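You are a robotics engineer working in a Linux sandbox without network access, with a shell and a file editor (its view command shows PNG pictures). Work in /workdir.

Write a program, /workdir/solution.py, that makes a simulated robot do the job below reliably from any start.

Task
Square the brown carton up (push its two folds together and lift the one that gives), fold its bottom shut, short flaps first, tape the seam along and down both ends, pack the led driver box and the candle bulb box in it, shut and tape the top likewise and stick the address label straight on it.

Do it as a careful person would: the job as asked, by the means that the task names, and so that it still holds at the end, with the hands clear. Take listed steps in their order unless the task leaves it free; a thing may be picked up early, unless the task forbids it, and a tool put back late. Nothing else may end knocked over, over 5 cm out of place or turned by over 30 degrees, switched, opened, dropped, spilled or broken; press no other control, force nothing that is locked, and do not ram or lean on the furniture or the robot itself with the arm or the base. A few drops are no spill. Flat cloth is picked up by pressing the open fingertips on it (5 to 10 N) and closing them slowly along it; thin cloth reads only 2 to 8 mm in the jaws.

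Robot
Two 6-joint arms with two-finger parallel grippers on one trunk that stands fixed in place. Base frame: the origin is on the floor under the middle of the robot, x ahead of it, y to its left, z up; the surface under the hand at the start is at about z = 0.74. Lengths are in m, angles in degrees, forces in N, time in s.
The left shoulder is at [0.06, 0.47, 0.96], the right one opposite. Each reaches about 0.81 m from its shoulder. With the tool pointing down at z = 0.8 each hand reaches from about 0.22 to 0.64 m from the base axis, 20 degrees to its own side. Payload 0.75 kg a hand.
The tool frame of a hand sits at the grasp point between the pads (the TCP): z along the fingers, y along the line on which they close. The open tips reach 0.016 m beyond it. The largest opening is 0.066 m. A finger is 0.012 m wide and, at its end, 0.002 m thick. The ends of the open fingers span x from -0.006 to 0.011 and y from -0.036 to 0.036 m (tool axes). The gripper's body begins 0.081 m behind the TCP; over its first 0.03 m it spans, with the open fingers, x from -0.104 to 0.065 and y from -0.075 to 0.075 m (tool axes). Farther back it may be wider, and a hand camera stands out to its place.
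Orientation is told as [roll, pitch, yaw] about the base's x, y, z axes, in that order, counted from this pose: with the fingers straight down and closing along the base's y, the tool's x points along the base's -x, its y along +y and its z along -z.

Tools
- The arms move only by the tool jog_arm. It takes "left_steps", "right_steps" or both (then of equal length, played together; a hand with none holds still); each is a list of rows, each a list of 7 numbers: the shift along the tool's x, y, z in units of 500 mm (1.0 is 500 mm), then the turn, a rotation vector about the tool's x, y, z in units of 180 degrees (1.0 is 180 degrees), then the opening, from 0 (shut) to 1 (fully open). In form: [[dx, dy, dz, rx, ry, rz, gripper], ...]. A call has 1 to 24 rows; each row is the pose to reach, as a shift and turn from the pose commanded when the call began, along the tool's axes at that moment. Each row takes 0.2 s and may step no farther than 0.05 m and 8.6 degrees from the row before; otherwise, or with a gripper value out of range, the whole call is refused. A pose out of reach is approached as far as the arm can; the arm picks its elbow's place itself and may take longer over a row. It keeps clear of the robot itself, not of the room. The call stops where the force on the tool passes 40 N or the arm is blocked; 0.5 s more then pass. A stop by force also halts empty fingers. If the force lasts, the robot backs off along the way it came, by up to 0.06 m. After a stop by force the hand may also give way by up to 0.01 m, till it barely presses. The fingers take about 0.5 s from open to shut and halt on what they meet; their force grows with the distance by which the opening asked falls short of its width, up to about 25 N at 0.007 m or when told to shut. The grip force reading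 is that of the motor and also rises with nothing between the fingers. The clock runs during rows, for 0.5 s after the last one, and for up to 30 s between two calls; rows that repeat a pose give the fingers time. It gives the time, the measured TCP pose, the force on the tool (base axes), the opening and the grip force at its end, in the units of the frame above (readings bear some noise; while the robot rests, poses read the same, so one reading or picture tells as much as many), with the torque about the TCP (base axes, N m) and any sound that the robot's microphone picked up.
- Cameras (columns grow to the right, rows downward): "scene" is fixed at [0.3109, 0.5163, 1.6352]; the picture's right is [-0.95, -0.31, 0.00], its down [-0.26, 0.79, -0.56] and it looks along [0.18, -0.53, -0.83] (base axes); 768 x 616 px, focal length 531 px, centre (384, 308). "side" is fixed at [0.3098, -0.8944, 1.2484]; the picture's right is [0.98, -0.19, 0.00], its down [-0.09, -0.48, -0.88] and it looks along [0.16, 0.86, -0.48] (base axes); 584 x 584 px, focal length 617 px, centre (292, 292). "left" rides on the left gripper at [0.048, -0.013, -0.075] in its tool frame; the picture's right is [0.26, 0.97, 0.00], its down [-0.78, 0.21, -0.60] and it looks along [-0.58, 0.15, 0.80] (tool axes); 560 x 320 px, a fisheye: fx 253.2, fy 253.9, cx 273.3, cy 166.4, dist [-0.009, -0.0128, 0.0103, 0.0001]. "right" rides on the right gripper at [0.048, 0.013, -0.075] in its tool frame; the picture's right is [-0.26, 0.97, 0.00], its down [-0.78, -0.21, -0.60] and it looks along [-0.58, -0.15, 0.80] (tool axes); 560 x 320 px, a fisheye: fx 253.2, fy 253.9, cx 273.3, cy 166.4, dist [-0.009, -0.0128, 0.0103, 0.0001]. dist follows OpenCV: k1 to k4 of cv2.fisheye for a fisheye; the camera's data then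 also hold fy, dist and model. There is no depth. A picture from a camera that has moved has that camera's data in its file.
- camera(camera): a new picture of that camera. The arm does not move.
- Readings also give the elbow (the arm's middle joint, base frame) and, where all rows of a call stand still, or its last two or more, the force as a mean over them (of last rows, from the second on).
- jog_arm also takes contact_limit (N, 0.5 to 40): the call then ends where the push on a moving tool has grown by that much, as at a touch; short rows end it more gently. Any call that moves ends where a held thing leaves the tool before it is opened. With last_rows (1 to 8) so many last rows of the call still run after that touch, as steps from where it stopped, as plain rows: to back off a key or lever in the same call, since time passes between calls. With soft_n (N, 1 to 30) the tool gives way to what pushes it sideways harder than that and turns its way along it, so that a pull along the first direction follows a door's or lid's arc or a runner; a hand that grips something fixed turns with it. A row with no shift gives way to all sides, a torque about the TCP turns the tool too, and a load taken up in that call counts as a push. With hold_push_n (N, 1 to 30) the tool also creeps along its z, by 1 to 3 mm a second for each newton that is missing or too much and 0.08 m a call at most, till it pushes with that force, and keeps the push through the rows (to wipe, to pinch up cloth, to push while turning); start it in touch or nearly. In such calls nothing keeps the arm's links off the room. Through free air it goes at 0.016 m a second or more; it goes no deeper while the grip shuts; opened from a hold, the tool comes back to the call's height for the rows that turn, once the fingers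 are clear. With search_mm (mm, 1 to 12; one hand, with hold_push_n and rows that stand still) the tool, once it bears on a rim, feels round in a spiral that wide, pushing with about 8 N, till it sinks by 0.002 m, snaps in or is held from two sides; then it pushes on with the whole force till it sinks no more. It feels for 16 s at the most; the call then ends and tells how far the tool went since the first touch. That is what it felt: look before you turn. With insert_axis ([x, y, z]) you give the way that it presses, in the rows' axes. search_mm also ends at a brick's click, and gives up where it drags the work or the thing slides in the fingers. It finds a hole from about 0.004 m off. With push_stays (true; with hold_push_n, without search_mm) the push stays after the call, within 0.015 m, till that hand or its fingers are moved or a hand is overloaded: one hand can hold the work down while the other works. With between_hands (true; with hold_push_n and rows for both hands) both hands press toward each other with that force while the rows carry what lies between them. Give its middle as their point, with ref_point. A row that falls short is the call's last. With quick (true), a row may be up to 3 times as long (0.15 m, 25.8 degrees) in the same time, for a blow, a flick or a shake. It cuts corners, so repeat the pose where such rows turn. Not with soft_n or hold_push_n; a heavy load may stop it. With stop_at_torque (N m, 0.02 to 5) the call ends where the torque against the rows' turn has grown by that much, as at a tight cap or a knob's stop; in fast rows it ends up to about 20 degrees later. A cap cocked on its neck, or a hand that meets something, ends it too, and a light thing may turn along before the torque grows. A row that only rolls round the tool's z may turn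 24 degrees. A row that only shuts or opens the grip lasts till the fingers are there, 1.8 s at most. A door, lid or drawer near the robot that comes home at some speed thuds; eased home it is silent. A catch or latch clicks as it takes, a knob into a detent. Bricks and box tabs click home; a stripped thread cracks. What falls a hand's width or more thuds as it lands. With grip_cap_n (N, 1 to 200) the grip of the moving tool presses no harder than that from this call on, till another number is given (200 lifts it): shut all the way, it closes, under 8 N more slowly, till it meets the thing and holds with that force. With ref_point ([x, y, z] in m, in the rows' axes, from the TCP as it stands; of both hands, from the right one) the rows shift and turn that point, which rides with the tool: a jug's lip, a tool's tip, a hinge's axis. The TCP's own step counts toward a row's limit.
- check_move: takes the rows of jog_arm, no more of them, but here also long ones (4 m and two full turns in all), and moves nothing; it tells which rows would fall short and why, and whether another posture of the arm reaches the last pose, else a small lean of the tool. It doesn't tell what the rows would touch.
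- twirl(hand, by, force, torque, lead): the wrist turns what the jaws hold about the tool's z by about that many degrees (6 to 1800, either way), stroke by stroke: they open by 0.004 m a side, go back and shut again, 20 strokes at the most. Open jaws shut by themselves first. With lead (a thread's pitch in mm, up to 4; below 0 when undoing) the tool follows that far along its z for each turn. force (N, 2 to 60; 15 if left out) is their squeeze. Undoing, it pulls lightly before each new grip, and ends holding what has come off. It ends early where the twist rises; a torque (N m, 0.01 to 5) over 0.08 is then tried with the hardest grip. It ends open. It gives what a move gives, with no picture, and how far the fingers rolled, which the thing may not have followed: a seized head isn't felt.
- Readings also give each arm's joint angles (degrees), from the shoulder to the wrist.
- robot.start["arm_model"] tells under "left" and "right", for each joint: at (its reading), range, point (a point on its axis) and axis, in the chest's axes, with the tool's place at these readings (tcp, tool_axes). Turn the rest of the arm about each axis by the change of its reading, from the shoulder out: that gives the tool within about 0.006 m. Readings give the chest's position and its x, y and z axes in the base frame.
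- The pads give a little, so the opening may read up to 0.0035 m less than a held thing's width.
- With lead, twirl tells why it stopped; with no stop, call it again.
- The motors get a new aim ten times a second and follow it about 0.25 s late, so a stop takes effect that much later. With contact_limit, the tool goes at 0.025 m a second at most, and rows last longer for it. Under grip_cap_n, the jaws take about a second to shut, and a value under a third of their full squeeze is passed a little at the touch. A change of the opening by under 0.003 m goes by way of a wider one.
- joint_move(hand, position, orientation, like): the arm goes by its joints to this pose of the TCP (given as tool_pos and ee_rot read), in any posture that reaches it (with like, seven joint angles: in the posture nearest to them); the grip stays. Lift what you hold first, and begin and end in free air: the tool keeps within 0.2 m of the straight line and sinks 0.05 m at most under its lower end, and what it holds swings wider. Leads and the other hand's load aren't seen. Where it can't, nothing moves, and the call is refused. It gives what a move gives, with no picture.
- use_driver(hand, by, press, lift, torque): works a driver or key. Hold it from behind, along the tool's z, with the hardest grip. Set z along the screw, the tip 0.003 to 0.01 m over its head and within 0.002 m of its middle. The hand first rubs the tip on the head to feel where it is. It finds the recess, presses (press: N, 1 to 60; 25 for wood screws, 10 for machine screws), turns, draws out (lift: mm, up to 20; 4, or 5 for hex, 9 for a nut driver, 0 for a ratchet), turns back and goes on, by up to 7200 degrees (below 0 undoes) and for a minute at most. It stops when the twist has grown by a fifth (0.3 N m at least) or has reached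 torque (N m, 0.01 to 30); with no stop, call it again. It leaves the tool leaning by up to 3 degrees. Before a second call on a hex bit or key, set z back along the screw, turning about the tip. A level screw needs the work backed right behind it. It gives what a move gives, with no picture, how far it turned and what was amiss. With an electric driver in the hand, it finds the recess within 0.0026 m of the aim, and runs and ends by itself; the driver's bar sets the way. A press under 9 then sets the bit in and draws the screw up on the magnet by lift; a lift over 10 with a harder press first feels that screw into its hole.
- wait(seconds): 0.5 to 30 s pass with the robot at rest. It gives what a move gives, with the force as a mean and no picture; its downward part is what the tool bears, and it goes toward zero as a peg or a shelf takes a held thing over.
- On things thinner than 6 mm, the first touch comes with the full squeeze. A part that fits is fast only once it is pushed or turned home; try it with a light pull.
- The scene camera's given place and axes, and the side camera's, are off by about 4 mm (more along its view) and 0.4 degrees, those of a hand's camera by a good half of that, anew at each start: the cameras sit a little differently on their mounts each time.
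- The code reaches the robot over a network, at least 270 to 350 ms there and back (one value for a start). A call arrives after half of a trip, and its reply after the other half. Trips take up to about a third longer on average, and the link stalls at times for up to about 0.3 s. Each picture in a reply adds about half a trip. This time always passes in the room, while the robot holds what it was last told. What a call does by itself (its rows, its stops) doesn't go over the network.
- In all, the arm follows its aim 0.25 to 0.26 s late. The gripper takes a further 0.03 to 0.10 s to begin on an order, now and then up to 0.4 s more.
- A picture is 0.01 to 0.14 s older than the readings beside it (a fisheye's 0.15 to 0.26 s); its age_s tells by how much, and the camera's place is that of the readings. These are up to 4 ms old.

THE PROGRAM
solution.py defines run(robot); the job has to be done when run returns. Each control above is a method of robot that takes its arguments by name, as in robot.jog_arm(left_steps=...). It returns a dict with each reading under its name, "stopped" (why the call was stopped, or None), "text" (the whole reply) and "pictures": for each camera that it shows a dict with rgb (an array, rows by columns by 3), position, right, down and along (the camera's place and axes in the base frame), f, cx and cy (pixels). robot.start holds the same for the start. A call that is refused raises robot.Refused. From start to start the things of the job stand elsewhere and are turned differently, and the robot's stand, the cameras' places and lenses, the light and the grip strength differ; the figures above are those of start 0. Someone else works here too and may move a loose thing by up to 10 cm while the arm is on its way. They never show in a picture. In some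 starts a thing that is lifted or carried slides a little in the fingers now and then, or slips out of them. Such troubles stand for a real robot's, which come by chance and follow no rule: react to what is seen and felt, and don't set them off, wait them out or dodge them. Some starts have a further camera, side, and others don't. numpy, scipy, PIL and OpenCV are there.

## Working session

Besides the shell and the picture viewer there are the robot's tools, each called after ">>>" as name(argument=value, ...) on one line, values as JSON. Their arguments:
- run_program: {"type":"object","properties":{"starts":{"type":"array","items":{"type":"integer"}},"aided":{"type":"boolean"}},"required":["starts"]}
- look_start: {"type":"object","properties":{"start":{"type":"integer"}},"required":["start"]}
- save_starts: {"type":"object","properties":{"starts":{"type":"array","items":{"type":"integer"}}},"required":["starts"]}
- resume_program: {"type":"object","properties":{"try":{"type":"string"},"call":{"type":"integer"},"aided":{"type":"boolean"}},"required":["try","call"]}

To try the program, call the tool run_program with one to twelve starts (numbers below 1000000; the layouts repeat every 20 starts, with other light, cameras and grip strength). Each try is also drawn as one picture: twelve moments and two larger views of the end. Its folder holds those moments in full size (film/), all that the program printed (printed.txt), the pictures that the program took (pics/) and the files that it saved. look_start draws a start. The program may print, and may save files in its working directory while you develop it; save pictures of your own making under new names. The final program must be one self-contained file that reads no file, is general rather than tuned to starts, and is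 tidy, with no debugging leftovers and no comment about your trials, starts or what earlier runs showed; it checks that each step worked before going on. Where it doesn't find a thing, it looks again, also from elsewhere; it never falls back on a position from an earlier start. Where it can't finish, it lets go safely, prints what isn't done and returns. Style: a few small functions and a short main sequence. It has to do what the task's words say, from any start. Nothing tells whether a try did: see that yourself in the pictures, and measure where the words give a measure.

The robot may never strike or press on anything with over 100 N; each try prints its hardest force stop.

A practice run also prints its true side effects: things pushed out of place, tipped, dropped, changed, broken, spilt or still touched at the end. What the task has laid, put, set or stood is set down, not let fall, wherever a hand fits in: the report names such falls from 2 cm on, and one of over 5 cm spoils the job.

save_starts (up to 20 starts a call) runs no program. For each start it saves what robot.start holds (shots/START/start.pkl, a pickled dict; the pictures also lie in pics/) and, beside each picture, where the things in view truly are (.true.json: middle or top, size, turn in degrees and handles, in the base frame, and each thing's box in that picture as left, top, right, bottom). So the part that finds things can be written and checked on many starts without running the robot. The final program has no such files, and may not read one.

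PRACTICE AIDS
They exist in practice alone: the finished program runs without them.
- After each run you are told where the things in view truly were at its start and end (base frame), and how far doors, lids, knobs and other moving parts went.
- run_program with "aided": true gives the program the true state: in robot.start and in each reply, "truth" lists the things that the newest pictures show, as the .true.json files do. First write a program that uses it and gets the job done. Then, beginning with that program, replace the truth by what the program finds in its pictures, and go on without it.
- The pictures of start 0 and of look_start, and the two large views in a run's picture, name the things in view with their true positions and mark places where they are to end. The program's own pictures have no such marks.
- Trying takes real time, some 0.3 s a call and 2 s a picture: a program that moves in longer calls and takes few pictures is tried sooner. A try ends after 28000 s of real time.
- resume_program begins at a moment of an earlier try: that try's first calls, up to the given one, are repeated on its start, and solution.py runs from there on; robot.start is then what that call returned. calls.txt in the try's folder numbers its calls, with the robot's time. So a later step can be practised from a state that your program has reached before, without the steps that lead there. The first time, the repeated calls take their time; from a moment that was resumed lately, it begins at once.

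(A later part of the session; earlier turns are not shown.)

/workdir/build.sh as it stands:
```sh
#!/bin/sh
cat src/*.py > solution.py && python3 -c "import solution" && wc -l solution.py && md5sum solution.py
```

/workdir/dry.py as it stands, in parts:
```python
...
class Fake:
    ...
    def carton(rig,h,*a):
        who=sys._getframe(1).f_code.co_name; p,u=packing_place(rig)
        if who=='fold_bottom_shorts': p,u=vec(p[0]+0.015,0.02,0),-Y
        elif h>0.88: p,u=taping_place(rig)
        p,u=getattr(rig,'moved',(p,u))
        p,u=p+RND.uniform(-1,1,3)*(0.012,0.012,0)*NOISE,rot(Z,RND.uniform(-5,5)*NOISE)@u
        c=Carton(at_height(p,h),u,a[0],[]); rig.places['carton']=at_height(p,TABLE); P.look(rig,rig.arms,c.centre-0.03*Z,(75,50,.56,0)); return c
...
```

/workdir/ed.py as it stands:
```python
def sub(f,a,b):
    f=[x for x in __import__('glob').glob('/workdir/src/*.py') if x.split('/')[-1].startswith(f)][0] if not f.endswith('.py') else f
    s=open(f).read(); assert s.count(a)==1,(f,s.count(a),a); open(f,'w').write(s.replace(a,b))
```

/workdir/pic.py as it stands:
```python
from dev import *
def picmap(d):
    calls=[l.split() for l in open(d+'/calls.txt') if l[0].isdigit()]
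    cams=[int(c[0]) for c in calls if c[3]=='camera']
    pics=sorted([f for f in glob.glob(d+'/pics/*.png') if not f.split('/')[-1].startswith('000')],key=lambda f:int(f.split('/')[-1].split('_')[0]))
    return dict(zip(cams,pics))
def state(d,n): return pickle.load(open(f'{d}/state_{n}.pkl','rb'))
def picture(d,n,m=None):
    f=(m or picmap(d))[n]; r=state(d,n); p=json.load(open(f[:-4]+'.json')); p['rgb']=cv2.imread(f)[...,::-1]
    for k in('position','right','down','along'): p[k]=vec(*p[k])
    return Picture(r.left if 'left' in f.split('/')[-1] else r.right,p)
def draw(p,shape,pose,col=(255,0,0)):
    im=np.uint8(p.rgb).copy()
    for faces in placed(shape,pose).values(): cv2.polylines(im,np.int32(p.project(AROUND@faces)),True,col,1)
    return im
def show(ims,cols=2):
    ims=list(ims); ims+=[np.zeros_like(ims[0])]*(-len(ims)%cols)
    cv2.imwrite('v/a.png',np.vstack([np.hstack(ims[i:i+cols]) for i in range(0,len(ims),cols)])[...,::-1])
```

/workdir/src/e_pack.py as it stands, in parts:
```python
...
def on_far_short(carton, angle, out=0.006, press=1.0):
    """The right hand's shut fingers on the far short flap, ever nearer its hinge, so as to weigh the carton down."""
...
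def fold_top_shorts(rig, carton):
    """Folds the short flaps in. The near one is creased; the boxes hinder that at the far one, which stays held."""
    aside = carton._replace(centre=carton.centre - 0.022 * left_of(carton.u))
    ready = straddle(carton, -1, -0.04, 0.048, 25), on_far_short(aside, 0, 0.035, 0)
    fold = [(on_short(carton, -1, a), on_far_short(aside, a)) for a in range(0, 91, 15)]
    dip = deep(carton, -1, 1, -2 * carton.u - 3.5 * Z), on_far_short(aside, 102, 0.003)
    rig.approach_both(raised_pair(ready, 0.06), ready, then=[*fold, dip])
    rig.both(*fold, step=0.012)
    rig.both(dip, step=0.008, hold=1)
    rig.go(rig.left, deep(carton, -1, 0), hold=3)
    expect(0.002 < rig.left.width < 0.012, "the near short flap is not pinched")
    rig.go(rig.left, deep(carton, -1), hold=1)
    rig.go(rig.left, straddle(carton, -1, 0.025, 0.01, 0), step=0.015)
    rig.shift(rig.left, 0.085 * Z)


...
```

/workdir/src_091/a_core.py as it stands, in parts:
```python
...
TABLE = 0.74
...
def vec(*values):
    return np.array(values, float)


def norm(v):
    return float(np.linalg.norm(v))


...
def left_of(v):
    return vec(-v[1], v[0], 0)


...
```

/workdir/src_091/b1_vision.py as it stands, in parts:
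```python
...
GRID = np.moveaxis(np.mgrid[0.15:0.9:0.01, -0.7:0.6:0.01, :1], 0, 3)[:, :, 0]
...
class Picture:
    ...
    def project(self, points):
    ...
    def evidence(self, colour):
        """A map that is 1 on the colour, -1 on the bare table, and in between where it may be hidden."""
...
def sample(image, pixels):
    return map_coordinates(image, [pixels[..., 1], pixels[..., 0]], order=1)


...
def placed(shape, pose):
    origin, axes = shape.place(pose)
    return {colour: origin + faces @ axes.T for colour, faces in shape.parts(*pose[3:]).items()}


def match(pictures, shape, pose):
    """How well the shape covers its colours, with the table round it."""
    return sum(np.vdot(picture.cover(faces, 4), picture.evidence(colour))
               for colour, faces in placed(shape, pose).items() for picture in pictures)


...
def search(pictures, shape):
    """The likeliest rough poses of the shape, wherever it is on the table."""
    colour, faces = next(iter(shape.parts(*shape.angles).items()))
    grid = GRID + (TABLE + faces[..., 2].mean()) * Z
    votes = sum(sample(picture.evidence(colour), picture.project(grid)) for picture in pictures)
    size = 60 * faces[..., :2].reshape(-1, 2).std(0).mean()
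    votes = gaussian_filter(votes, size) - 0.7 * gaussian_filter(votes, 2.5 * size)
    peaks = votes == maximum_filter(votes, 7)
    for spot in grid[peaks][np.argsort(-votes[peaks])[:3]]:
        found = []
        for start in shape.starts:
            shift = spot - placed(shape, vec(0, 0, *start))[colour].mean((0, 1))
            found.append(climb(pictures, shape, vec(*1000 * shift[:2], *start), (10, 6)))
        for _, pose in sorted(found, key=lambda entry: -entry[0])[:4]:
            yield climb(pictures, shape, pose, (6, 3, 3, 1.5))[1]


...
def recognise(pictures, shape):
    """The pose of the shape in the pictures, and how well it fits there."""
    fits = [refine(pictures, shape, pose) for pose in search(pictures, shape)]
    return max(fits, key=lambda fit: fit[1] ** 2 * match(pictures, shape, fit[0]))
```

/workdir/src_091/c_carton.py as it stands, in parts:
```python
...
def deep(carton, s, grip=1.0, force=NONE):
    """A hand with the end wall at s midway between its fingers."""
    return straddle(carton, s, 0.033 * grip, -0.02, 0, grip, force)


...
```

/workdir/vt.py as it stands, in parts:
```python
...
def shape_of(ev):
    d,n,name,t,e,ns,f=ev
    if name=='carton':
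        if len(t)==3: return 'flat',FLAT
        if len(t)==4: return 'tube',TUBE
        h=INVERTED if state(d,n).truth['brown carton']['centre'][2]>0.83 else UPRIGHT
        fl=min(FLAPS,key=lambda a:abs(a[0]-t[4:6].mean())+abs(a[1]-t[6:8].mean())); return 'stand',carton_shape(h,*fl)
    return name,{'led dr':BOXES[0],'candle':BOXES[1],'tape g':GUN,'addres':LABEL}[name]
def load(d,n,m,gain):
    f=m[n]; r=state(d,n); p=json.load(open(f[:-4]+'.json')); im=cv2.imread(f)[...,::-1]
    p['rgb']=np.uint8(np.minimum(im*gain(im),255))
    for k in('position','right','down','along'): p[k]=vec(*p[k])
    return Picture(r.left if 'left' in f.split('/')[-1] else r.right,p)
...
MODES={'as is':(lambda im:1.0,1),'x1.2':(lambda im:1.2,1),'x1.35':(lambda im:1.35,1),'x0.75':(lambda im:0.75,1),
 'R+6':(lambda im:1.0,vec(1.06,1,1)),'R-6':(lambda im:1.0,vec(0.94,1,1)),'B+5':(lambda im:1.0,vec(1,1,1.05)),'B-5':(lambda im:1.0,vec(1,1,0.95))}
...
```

```bash
cd /workdir && python3 - <<'E'
from ed import *
sub('e','''    push = -2 * carton.u - 4 * left_of(carton.u) - 3.5 * Z    # sideways too, so that its corner clears the wall
    dip = deep(carton, -1, 1, push), on_far_short(aside, 102, 0.003)''','''    dip = deep(carton, -1, 1, -2 * carton.u - 3.5 * Z), on_far_short(aside, 102, 0.003)''')
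E
./build.sh; grep -E "see (led|candle)|confirm|== (1|2|11|12) " runs/096_start288/log.txt | cut -c1-130; cat vt.py; cat raw.py vv.py
```

```text
1683 solution.py
3300fcb1e029156ae4255db69d5b2f29  solution.py
[42] see led dr fit 0.31 true [332, -424, 95] err [349, -75, 40]
[42] see candle fit 0.01 true [425, -349, 80] err [50, 208, -90]
[42] == 1 make room at the led driver box  t=110
[44] see led dr fit 0.32 true [332, -424, 95] err [323, -66, -72]
[46] see led dr fit 0.36 true [332, -424, 95] err [347, -71, 41]
[48] see led dr fit 0.40 true [332, -424, 95] err [354, -68, 39]
[50] see led dr fit 0.96 true [332, -424, 95] err [-1, 2, 0]
[52] see led dr fit 0.96 true [332, -424, 95] err [5, 10, 0]
[52] == 2 make room at the candle bulb box  t=139
[55] see candle fit 0.57 true [425, -349, 80] err [-61, 329, -1]
[57] see candle fit 0.98 true [425, -349, 80] err [2, 2, 2]
[59] see candle fit 1.00 true [425, -349, 80] err [-1, 7, 1]
[61] see led dr fit 0.95 true [332, -424, 95] err [1, 6, 1]
[65] confirm fit 0.96 true [425, -349, 80] err [5, 3, 1]
[77] see candle fit 0.85 true [413, -624, 93] err [5, 8, 1]
[222] confirm fit 0.83 true [621, -516, -4] err [4, 4, 0]
[315] == 11 pack the led driver box  t=827
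[320] see led dr fit 0.50 true [332, -424, 95] err [5, 5, 0]
[322] see led dr fit 0.98 true [332, -424, 95] err [5, 6, 0]
[326] confirm fit 1.00 true [332, -424, 95] err [7, 1, 0]
[342] == 12 pack the candle bulb box  t=899
[347] see candle fit 1.00 true [413, -624, 93] err [7, 6, 0]
[351] confirm fit 0.97 true [413, -624, 93] err [8, 5, 0]
[437] confirm fit 0.74 true [618, -511, 2] err [4, 5, 0]
"""vision margins: refit every logged sighting from its true pose under changed pictures"""
from pic import *
import re,collections,multiprocessing as mp
def events(d):
    m=picmap(d); out=[]
    for l in open(d+'/log.txt'):
        g=re.match(r'\[(\d+)\] see (\w+ ?\w*) fit ([\d.]+) true (\[.*?\]) err (\[.*?\])',l)
        if not g or float(g[3])<0.5: continue
        n=int(g[1]); t=vec(*eval(g[4])); e=vec(*eval(g[5]))
        if n<50 or n not in m or np.abs(e).max()>12: continue
        out.append((d,n,g[2].strip(),t,e,[k for k in(n-1,n) if k in m],float(g[3])))
    return out
def shape_of(ev):
    d,n,name,t,e,ns,f=ev
    if name=='carton':
        if len(t)==3: return 'flat',FLAT
        if len(t)==4: return 'tube',TUBE
        h=INVERTED if state(d,n).truth['brown carton']['centre'][2]>0.83 else UPRIGHT
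        fl=min(FLAPS,key=lambda a:abs(a[0]-t[4:6].mean())+abs(a[1]-t[6:8].mean())); return 'stand',carton_shape(h,*fl)
    return name,{'led dr':BOXES[0],'candle':BOXES[1],'tape g':GUN,'addres':LABEL}[name]
def load(d,n,m,gain):
    f=m[n]; r=state(d,n); p=json.load(open(f[:-4]+'.json')); im=cv2.imread(f)[...,::-1]
    p['rgb']=np.uint8(np.minimum(im*gain(im),255))
    for k in('position','right','down','along'): p[k]=vec(*p[k])
    return Picture(r.left if 'left' in f.split('/')[-1] else r.right,p)
def level(im):
    r,g,b=np.moveaxis(np.float32(im),2,0); t=g[(r<0.93*g)&(b>0.9*g)&(b<1.16*g)&(g>70)]; return np.median(t) if len(t) else 160
TC=P.TABLE_COLOUR.copy()
MODES={'as is':(lambda im:1.0,1),'x1.2':(lambda im:1.2,1),'x1.35':(lambda im:1.35,1),'x0.75':(lambda im:0.75,1),
 'R+6':(lambda im:1.0,vec(1.06,1,1)),'R-6':(lambda im:1.0,vec(0.94,1,1)),'B+5':(lambda im:1.0,vec(1,1,1.05)),'B-5':(lambda im:1.0,vec(1,1,0.95))}
def one(ev):
    d,n,name,t,e,ns,f=ev; kind,sh=shape_of(ev); m=picmap(d); res={}
    for k in USE:
        gain,cast=MODES[k]; P.TABLE_COLOUR=TC*cast
        pics=[load(d,i,m,gain) for i in ns]; st=t.copy(); st[:3]+=e
        pose,fit=P.adjust(pics,sh,st,(10,6,4,3),Belief((),(),np.eye(0)))[:2]; res[k]=(fit,norm((pose-st)[:2]))
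    return kind,d[-3:],n,res
if __name__=='__main__':
    USE=sys.argv[3].split(',') if len(sys.argv)>3 else list(MODES)
    evs=[e for pat in sys.argv[1].split(',') for d in sorted(glob.glob('runs/'+pat)) for e in events(d)][::int(sys.argv[2])]
    R=mp.Pool(2).map(one,evs); pickle.dump(R,open('VT.pkl','wb'))
    TH={'flat':.65,'tube':.72,'stand':.76,'addres':.5}
    for kind in sorted({r[0] for r in R}):
        rs=[r for r in R if r[0]==kind]
        print('%-7s n%3d'%(kind,len(rs)),' | '.join('%s %.2f/%d/%.0f'%(k,np.percentile([r[3][k][0] for r in rs],10),sum(r[3][k][0]<TH.get(kind,.7) for r in rs),np.percentile([r[3][k][1] for r in rs],90)) for k in USE))
from pic import *
class A0:
    side=-1; joints=np.zeros(6)
    def __init__(s,side): s.side=side
    def forward(s,q): return np.zeros(3),np.eye(3)
def rawpic(f):
    p=json.load(open(f[:-4]+'.json')); p['rgb']=cv2.imread(f)[...,::-1]
    for k in('position','right','down','along'): p[k]=vec(*p[k])
    a=A0(1 if 'left' in f.split('/')[-1] else -1); a.errors=np.zeros(12)
    return Picture(a,p)
def tintmap(p,col):
    im=np.uint8(p.rgb).copy(); e=p.evidence(col); im[e>0.9]=(255,0,255); return im
from vt import *
def view(kind,mode,k=6,pat='089',crop=150):
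    R=sorted([r for r in pickle.load(open('VT.pkl','rb')) if r[0]==kind],key=lambda r:r[3][mode][0])[:k]; ims=[]
    for r in R:
        d=[x for x in glob.glob(f'runs/{pat}_start*') if x[-3:]==r[1]][0]; ev=[e for e in events(d) if e[1]==r[2]][0]; sh=shape_of(ev)[1]
        gain,cast=MODES[mode]; P.TABLE_COLOUR=TC*cast; p=load(d,r[2],picmap(d),gain); st=ev[3].copy(); st[:3]+=ev[4]
        pose,fit=P.refine([p],sh,st); print(kind,r[1:3],'%.2f'%fit,'col %.2f'%coloured([p],sh,pose),'lvl',level(np.uint8(p.rgb)))
        c=np.int32(np.concatenate([p.project(f).reshape(-1,2) for f in placed(sh,pose).values()]).mean(0)); c=np.clip(c,crop//2,(560-crop//2,320-crop//2))
        cut=lambda im:cv2.resize(im[c[1]-crop//2:c[1]+crop//2,c[0]-crop//2:c[0]+crop//2],(220,220))
        ev_=np.uint8(np.clip(np.stack([(p.evidence(col)+1)*127 for col in (list(placed(sh,pose))*3)[:3]],2),0,255))
        ims+=[cut(np.uint8(p.rgb)),cut(ev_)]
    return ims
```

```bash
cd /workdir && cat > t288.py <<'E'
from raw import *
d='runs/096_start288'; m=picmap(d); ns=[n for n in m if 34<=n<=42][-4:]; print(ns)
ims=[]
for n in ns:
    p=picture(d,n,m); im=np.uint8(p.rgb).copy(); e=p.evidence('blue'); y=p.evidence('yellow')
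    v=np.zeros_like(im); v[e==-1]=(0,90,0); v[np.isclose(e,0.6)]=(200,200,200); v[np.isclose(e,-0.4)]=(70,70,70); v[e==1]=(0,0,255); v[y==1]=(255,255,0)
    ims+=[cv2.imread(m[n])[...,::-1],v]
show(ims)
E
python3 t288.py
```

```text
[36, 38, 40, 42]
```

View /workdir/v/a.png

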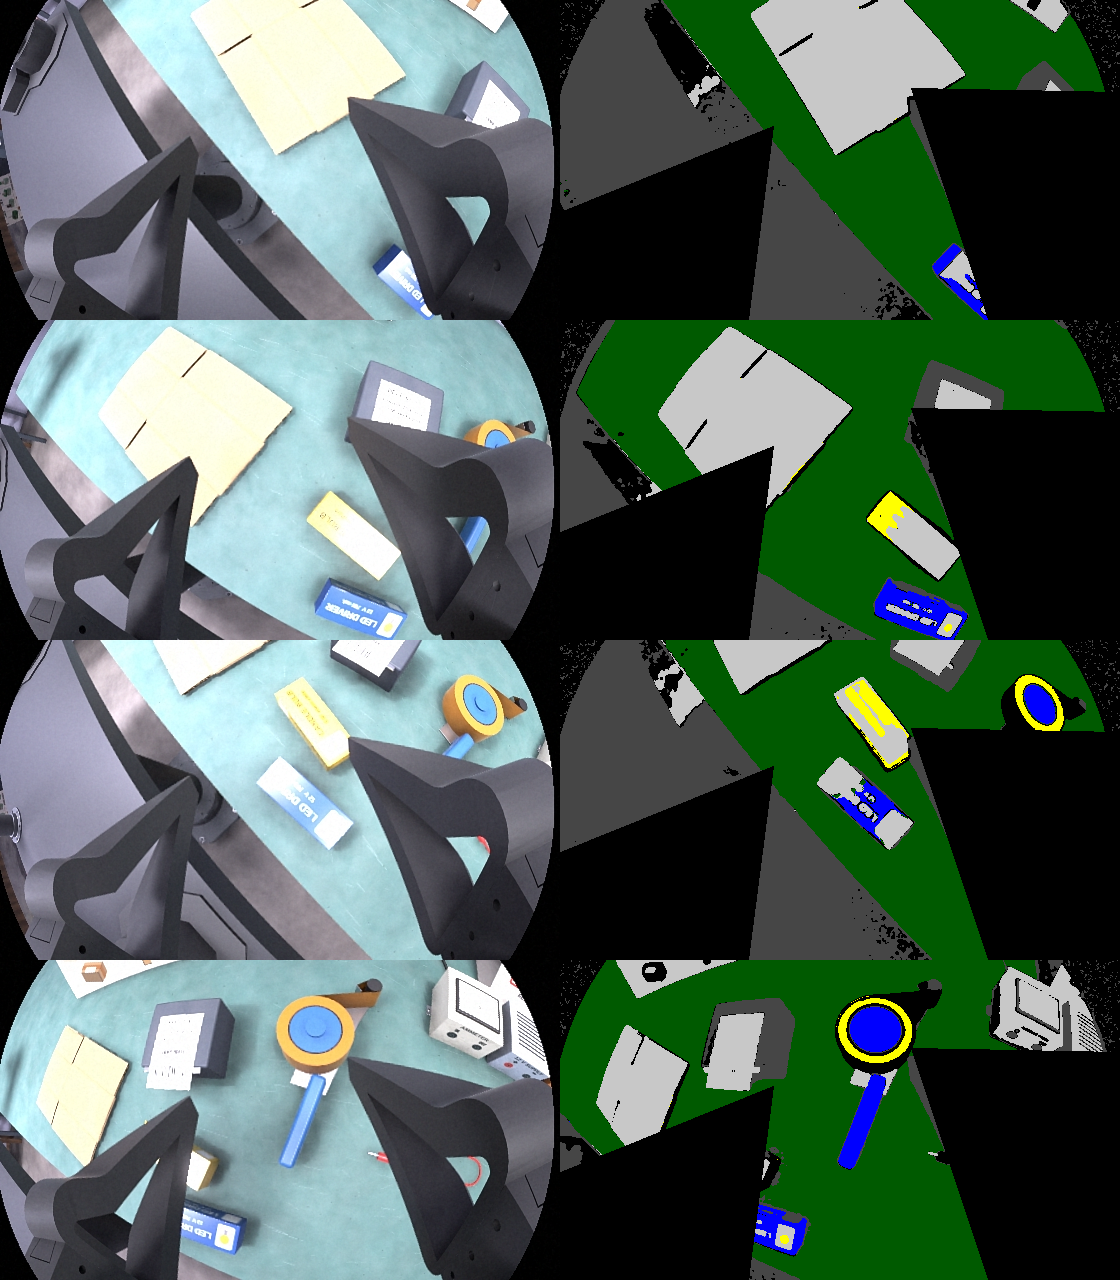

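```bash
cd /workdir && ls -d runs/*/ | sed 's/_start.*//' | sort | uniq -c | tail -25 | tr '\n' ' '; cat > rank.py <<'E'
from vt import *
def evs(d):
    m=picmap(d); out=[]
    for l in open(d+'/log.txt'):
        g=re.match(r'\[(\d+)\] see (\w+ ?\w*) fit ([\d.]+) true (\[.*?\]) err (\[.*?\])',l)
        if not g: continue
        n=int(g[1]); name=g[2].strip()
        if n not in m: continue
        t=vec(*eval(g[4])); e=vec(*eval(g[5]))
        if name=='carton':
            if n<50: continue
            ns=[k for k in(n-1,n) if k in m]
        elif not any(o[2]==name for o in out): ns=[k for k in m if k<=n][-4:]
        else: ns=[n]
        out.append((d,n,name,t,e,ns,float(g[3])))
    return out
F={'now':lambda e:e,'^3':lambda e:e**3,'+2x':lambda e:e+2*(e>0.9),'+4x':lambda e:e+4*(e>0.9),'only':lambda e:1.0*(e>0.9),'min0+3x':lambda e:np.minimum(e,0)+3*(e>0.9)}
def one(ev):
    d,n,name,t,e,ns,f=ev; kind,sh=shape_of(ev); m=picmap(d); res={}
    for k in USE:
        gain,cast=MODES[k]; pics=[load(d,i,m,gain) for i in ns]
        colour,faces=next(iter(sh.parts(*sh.angles).items())); grid=GRID+(TABLE+faces[...,2].mean())*Z
        true=placed(sh,t)[colour].mean((0,1)); S=[sample(p.evidence(colour),p.project(grid)) for p in pics]
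        size=60*faces[...,:2].reshape(-1,2).std(0).mean()
        for fn,f in F.items():
            v=sum(f(s) for s in S); v=gaussian_filter(v,size)-0.7*gaussian_filter(v,2.5*size); pk=v==maximum_filter(v,7)
            spots=grid[pk][np.argsort(-v[pk])[:8]]; dist=np.linalg.norm((spots-true)[:,:2],axis=1); ok=np.flatnonzero(dist<(0.055 if name!='carton' else 0.1))
            res[k,fn]=(ok[0],dist[ok[0]]) if len(ok) else (9,np.nan)
    return kind+('S' if len(ns)==4 else ''),d[5:],n,res
if __name__=='__main__':
    USE=sys.argv[2].split(',')
    E=[e for pat in sys.argv[1].split(',') for d in sorted(glob.glob('runs/'+pat)) for e in evs(d)]
    E=[e for i,e in enumerate(E) if e[2]!='carton' or i%4==0]
    R=mp.Pool(2).map(one,E); pickle.dump(R,open('RK.pkl','wb'))
    for k in USE:
        print(k)
        for kind in sorted({r[0] for r in R}):
            rs=[r for r in R if r[0]==kind]
            print('  %-8s n%3d'%(kind,len(rs)),' | '.join('%s %d/%d/%.0f'%(fn,sum(r[3][k,fn][0]>0 for r in rs),sum(r[3][k,fn][0]>2 for r in rs),1000*np.nanpercentile([r[3][k,fn][1] for r in rs],90)) for fn in F))
E
time python3 rank.py '089_start*,096_start*' 'as is,x1.2'
```

```text
      1 runs/075       1 runs/076      10 runs/077      12 runs/078       1 runs/079       4 runs/080       1 runs/081       4 runs/082       1 runs/083       1 runs/084       4 runs/085       1 runs/086       6 runs/087      12 runs/088      12 runs/089      12 runs/090      12 runs/096       1 runs/097       1 runs/098       1 runs/099       1 runs/100       1 runs/101       1 runs/102       1 runs/103       1 runs/104 as is
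  addres   n 48 now 0/0/6 | ^3 0/0/7 | +2x 0/0/6 | +4x 0/0/6 | only 1/0/7 | min0+3x 0/0/6
  addresS  n 24 now 1/0/10 | ^3 1/0/17 | +2x 1/0/18 | +4x 1/0/18 | only 1/0/18 | min0+3x 1/0/18
  candle   n 99 now 5/1/29 | ^3 3/1/31 | +2x 2/1/37 | +4x 2/1/38 | only 3/2/42 | min0+3x 2/1/38
  candleS  n 24 now 2/1/24 | ^3 0/0/29 | +2x 0/0/29 | +4x 0/0/39 | only 0/0/39 | min0+3x 0/0/31
  flat     n 54 now 1/1/47 | ^3 1/1/47 | +2x 2/1/50 | +4x 2/1/52 | only 2/2/53 | min0+3x 2/1/50
  led dr   n102 now 15/3/30 | ^3 15/3/36 | +2x 13/3/40 | +4x 13/3/44 | only 20/4/46 | min0+3x 18/3/45
  led drS  n 24 now 6/1/17 | ^3 12/0/26 | +2x 7/0/27 | +4x 7/0/27 | only 5/0/30 | min0+3x 9/0/27
  stand    n160 now 0/0/62 | ^3 0/0/64 | +2x 0/0/74 | +4x 0/0/79 | only 0/0/81 | min0+3x 0/0/74
  tape g   n 50 now 3/0/47 | ^3 2/0/47 | +2x 5/0/48 | +4x 6/0/50 | only 11/1/51 | min0+3x 5/0/48
  tape gS  n 24 now 11/0/47 | ^3 9/0/48 | +2x 11/0/45 | +4x 11/0/46 | only 11/0/48 | min0+3x 11/0/45
  tube     n 18 now 0/0/25 | ^3 0/0/25 | +2x 0/0/24 | +4x 0/0/24 | only 0/0/24 | min0+3x 0/0/24
x1.2
  addres   n 48 now 0/0/6 | ^3 0/0/7 | +2x 0/0/6 | +4x 0/0/6 | only 1/1/7 | min0+3x 0/0/6
  addresS  n 24 now 1/0/10 | ^3 1/0/17 | +2x 1/1/18 | +4x 1/1/18 | only 1/1/18 | min0+3x 1/1/18
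  candle   n 99 now 11/1/27 | ^3 5/0/33 | +2x 7/0/39 | +4x 9/0/41 | only 13/3/47 | min0+3x 9/0/41
  candleS  n 24 now 2/1/23 | ^3 2/1/25 | +2x 2/1/31 | +4x 2/0/34 | only 3/0/37 | min0+3x 2/1/31
  flat     n 54 now 2/2/56 | ^3 2/2/50 | +2x 2/2/53 | +4x 2/2/57 | only 2/2/56 | min0+3x 2/2/53
  led dr   n102 now 26/6/31 | ^3 27/6/36 | +2x 28/5/46 | +4x 35/9/47 | only 50/17/51 | min0+3x 35/9/47
  led drS  n 24 now 11/1/17 | ^3 17/1/22 | +2x 9/0/22 | +4x 9/0/29 | only 10/0/35 | min0+3x 13/0/29
  stand    n160 now 0/0/62 | ^3 0/0/63 | +2x 0/0/74 | +4x 0/0/81 | only 0/0/81 | min0+3x 0/0/74
  tape g   n 50 now 3/0/48 | ^3 4/0/48 | +2x 6/0/49 | +4x 8/0/50 | only 12/1/51 | min0+3x 6/0/49
  tape gS  n 24 now 10/0/48 | ^3 10/0/48 | +2x 11/0/48 | +4x 11/1/48 | only 12/1/48 | min0+3x 11/0/48
  tube     n 18 now 0/0/30 | ^3 0/0/30 | +2x 0/0/30 | +4x 0/0/30 | only 0/0/30 | min0+3x 0/0/30
real	0m31.171s
user	0m47.405s
sys	0m9.435s
```

```bash
cd /workdir && python3 - <<'E'
from ed import *
sub('/workdir/src/b1_vision.py','''    votes = sum(sample(picture.evidence(colour), picture.project(grid)) for picture in pictures)
''','''    votes = sum(sample(picture.evidence(colour), picture.project(grid)) ** 3 for picture in pictures)
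''')
E
cat > sv.py <<'E'
from rank import *
def one2(ev):
    d,n,name,t,e,ns,f=ev; kind,sh=shape_of(ev); m=picmap(d); res={}
    for k in USE:
        gain,cast=MODES[k]; pics=[load(d,i,m,gain) for i in ns]; t0=time.process_time()
        fits=[P.recognise(s,sh) for s in (pics,*zip(pics))]
        res[k]=[(norm((p-t)[:2]),f) for p,f in fits],time.process_time()-t0
    return kind,d[5:],n,res
if __name__=='__main__':
    USE=sys.argv[2].split(',')
    E=[e for pat in sys.argv[1].split(',') for d in sorted(glob.glob('runs/'+pat)) for e in evs(d) if len(e[5])==4]
    R=mp.Pool(2).map(one2,E); pickle.dump(R,open('SV.pkl','wb'))
    for k in USE:
        print(k,'time %.1f'%np.mean([r[3][k][1] for r in R]))
        for r in R:
            f=r[3][k][0]; b=max(f,key=lambda x:x[1]); wrong=max([x[1] for x in f if x[0]>60],default=0)
            if f[0][0]>40 or b[0]>40 or b[1]-wrong<0.2: print('  ',r[:2],' '.join('%.0f/%.2f'%x for x in f))
E
time python3 sv.py '089_start*,096_start*' 'as is,x1.2'
```

```text
as is time 4.2
   ('tape g', '089_start29') 2/0.71 66/0.92 8/0.96 2/0.84 5/0.90
   ('tape g', '089_start56') 0/0.90 47/0.98 1/0.90 5/0.52 1/0.83
   ('tape g', '096_start102') 3/0.88 410/0.24 44/0.95 4/0.89 3/0.82
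   ('tape g', '096_start109') 4/0.88 66/0.96 3/0.95 4/0.80 6/0.94
   ('tape g', '096_start110') 5/0.93 337/0.06 49/0.97 5/0.94 7/0.93
   ('tape g', '096_start111') 2/0.92 58/1.00 31/0.95 3/0.86 2/0.92
   ('tape g', '096_start209') 1/0.70 72/0.92 7/0.91 2/0.88 7/0.91
   ('tape g', '096_start230') 1/0.87 293/0.03 48/0.97 4/0.93 4/0.93
   ('tape g', '096_start263') 2/0.93 280/0.00 70/0.95 5/0.92 1/0.94
x1.2 time 4.1
   ('tape g', '096_start102') 3/0.88 428/0.12 44/0.95 4/0.89 3/0.86
   ('tape g', '096_start110') 5/0.92 348/0.04 50/0.97 5/0.92 6/0.93
   ('tape g', '096_start230') 1/0.85 293/0.03 48/0.97 4/0.92 4/0.92
   ('tape g', '096_start263') 2/0.92 283/0.00 70/0.95 5/0.92 1/0.93
   ('led dr', '096_start288') 324/0.14 544/0.00 2/0.79 284/0.00 4/1.00
   ('candle', '096_start288') 173/0.00 427/0.00 207/0.00 5/0.47 173/0.00
real	6m52.118s
user	13m28.018s
sys	0m1.324s
```

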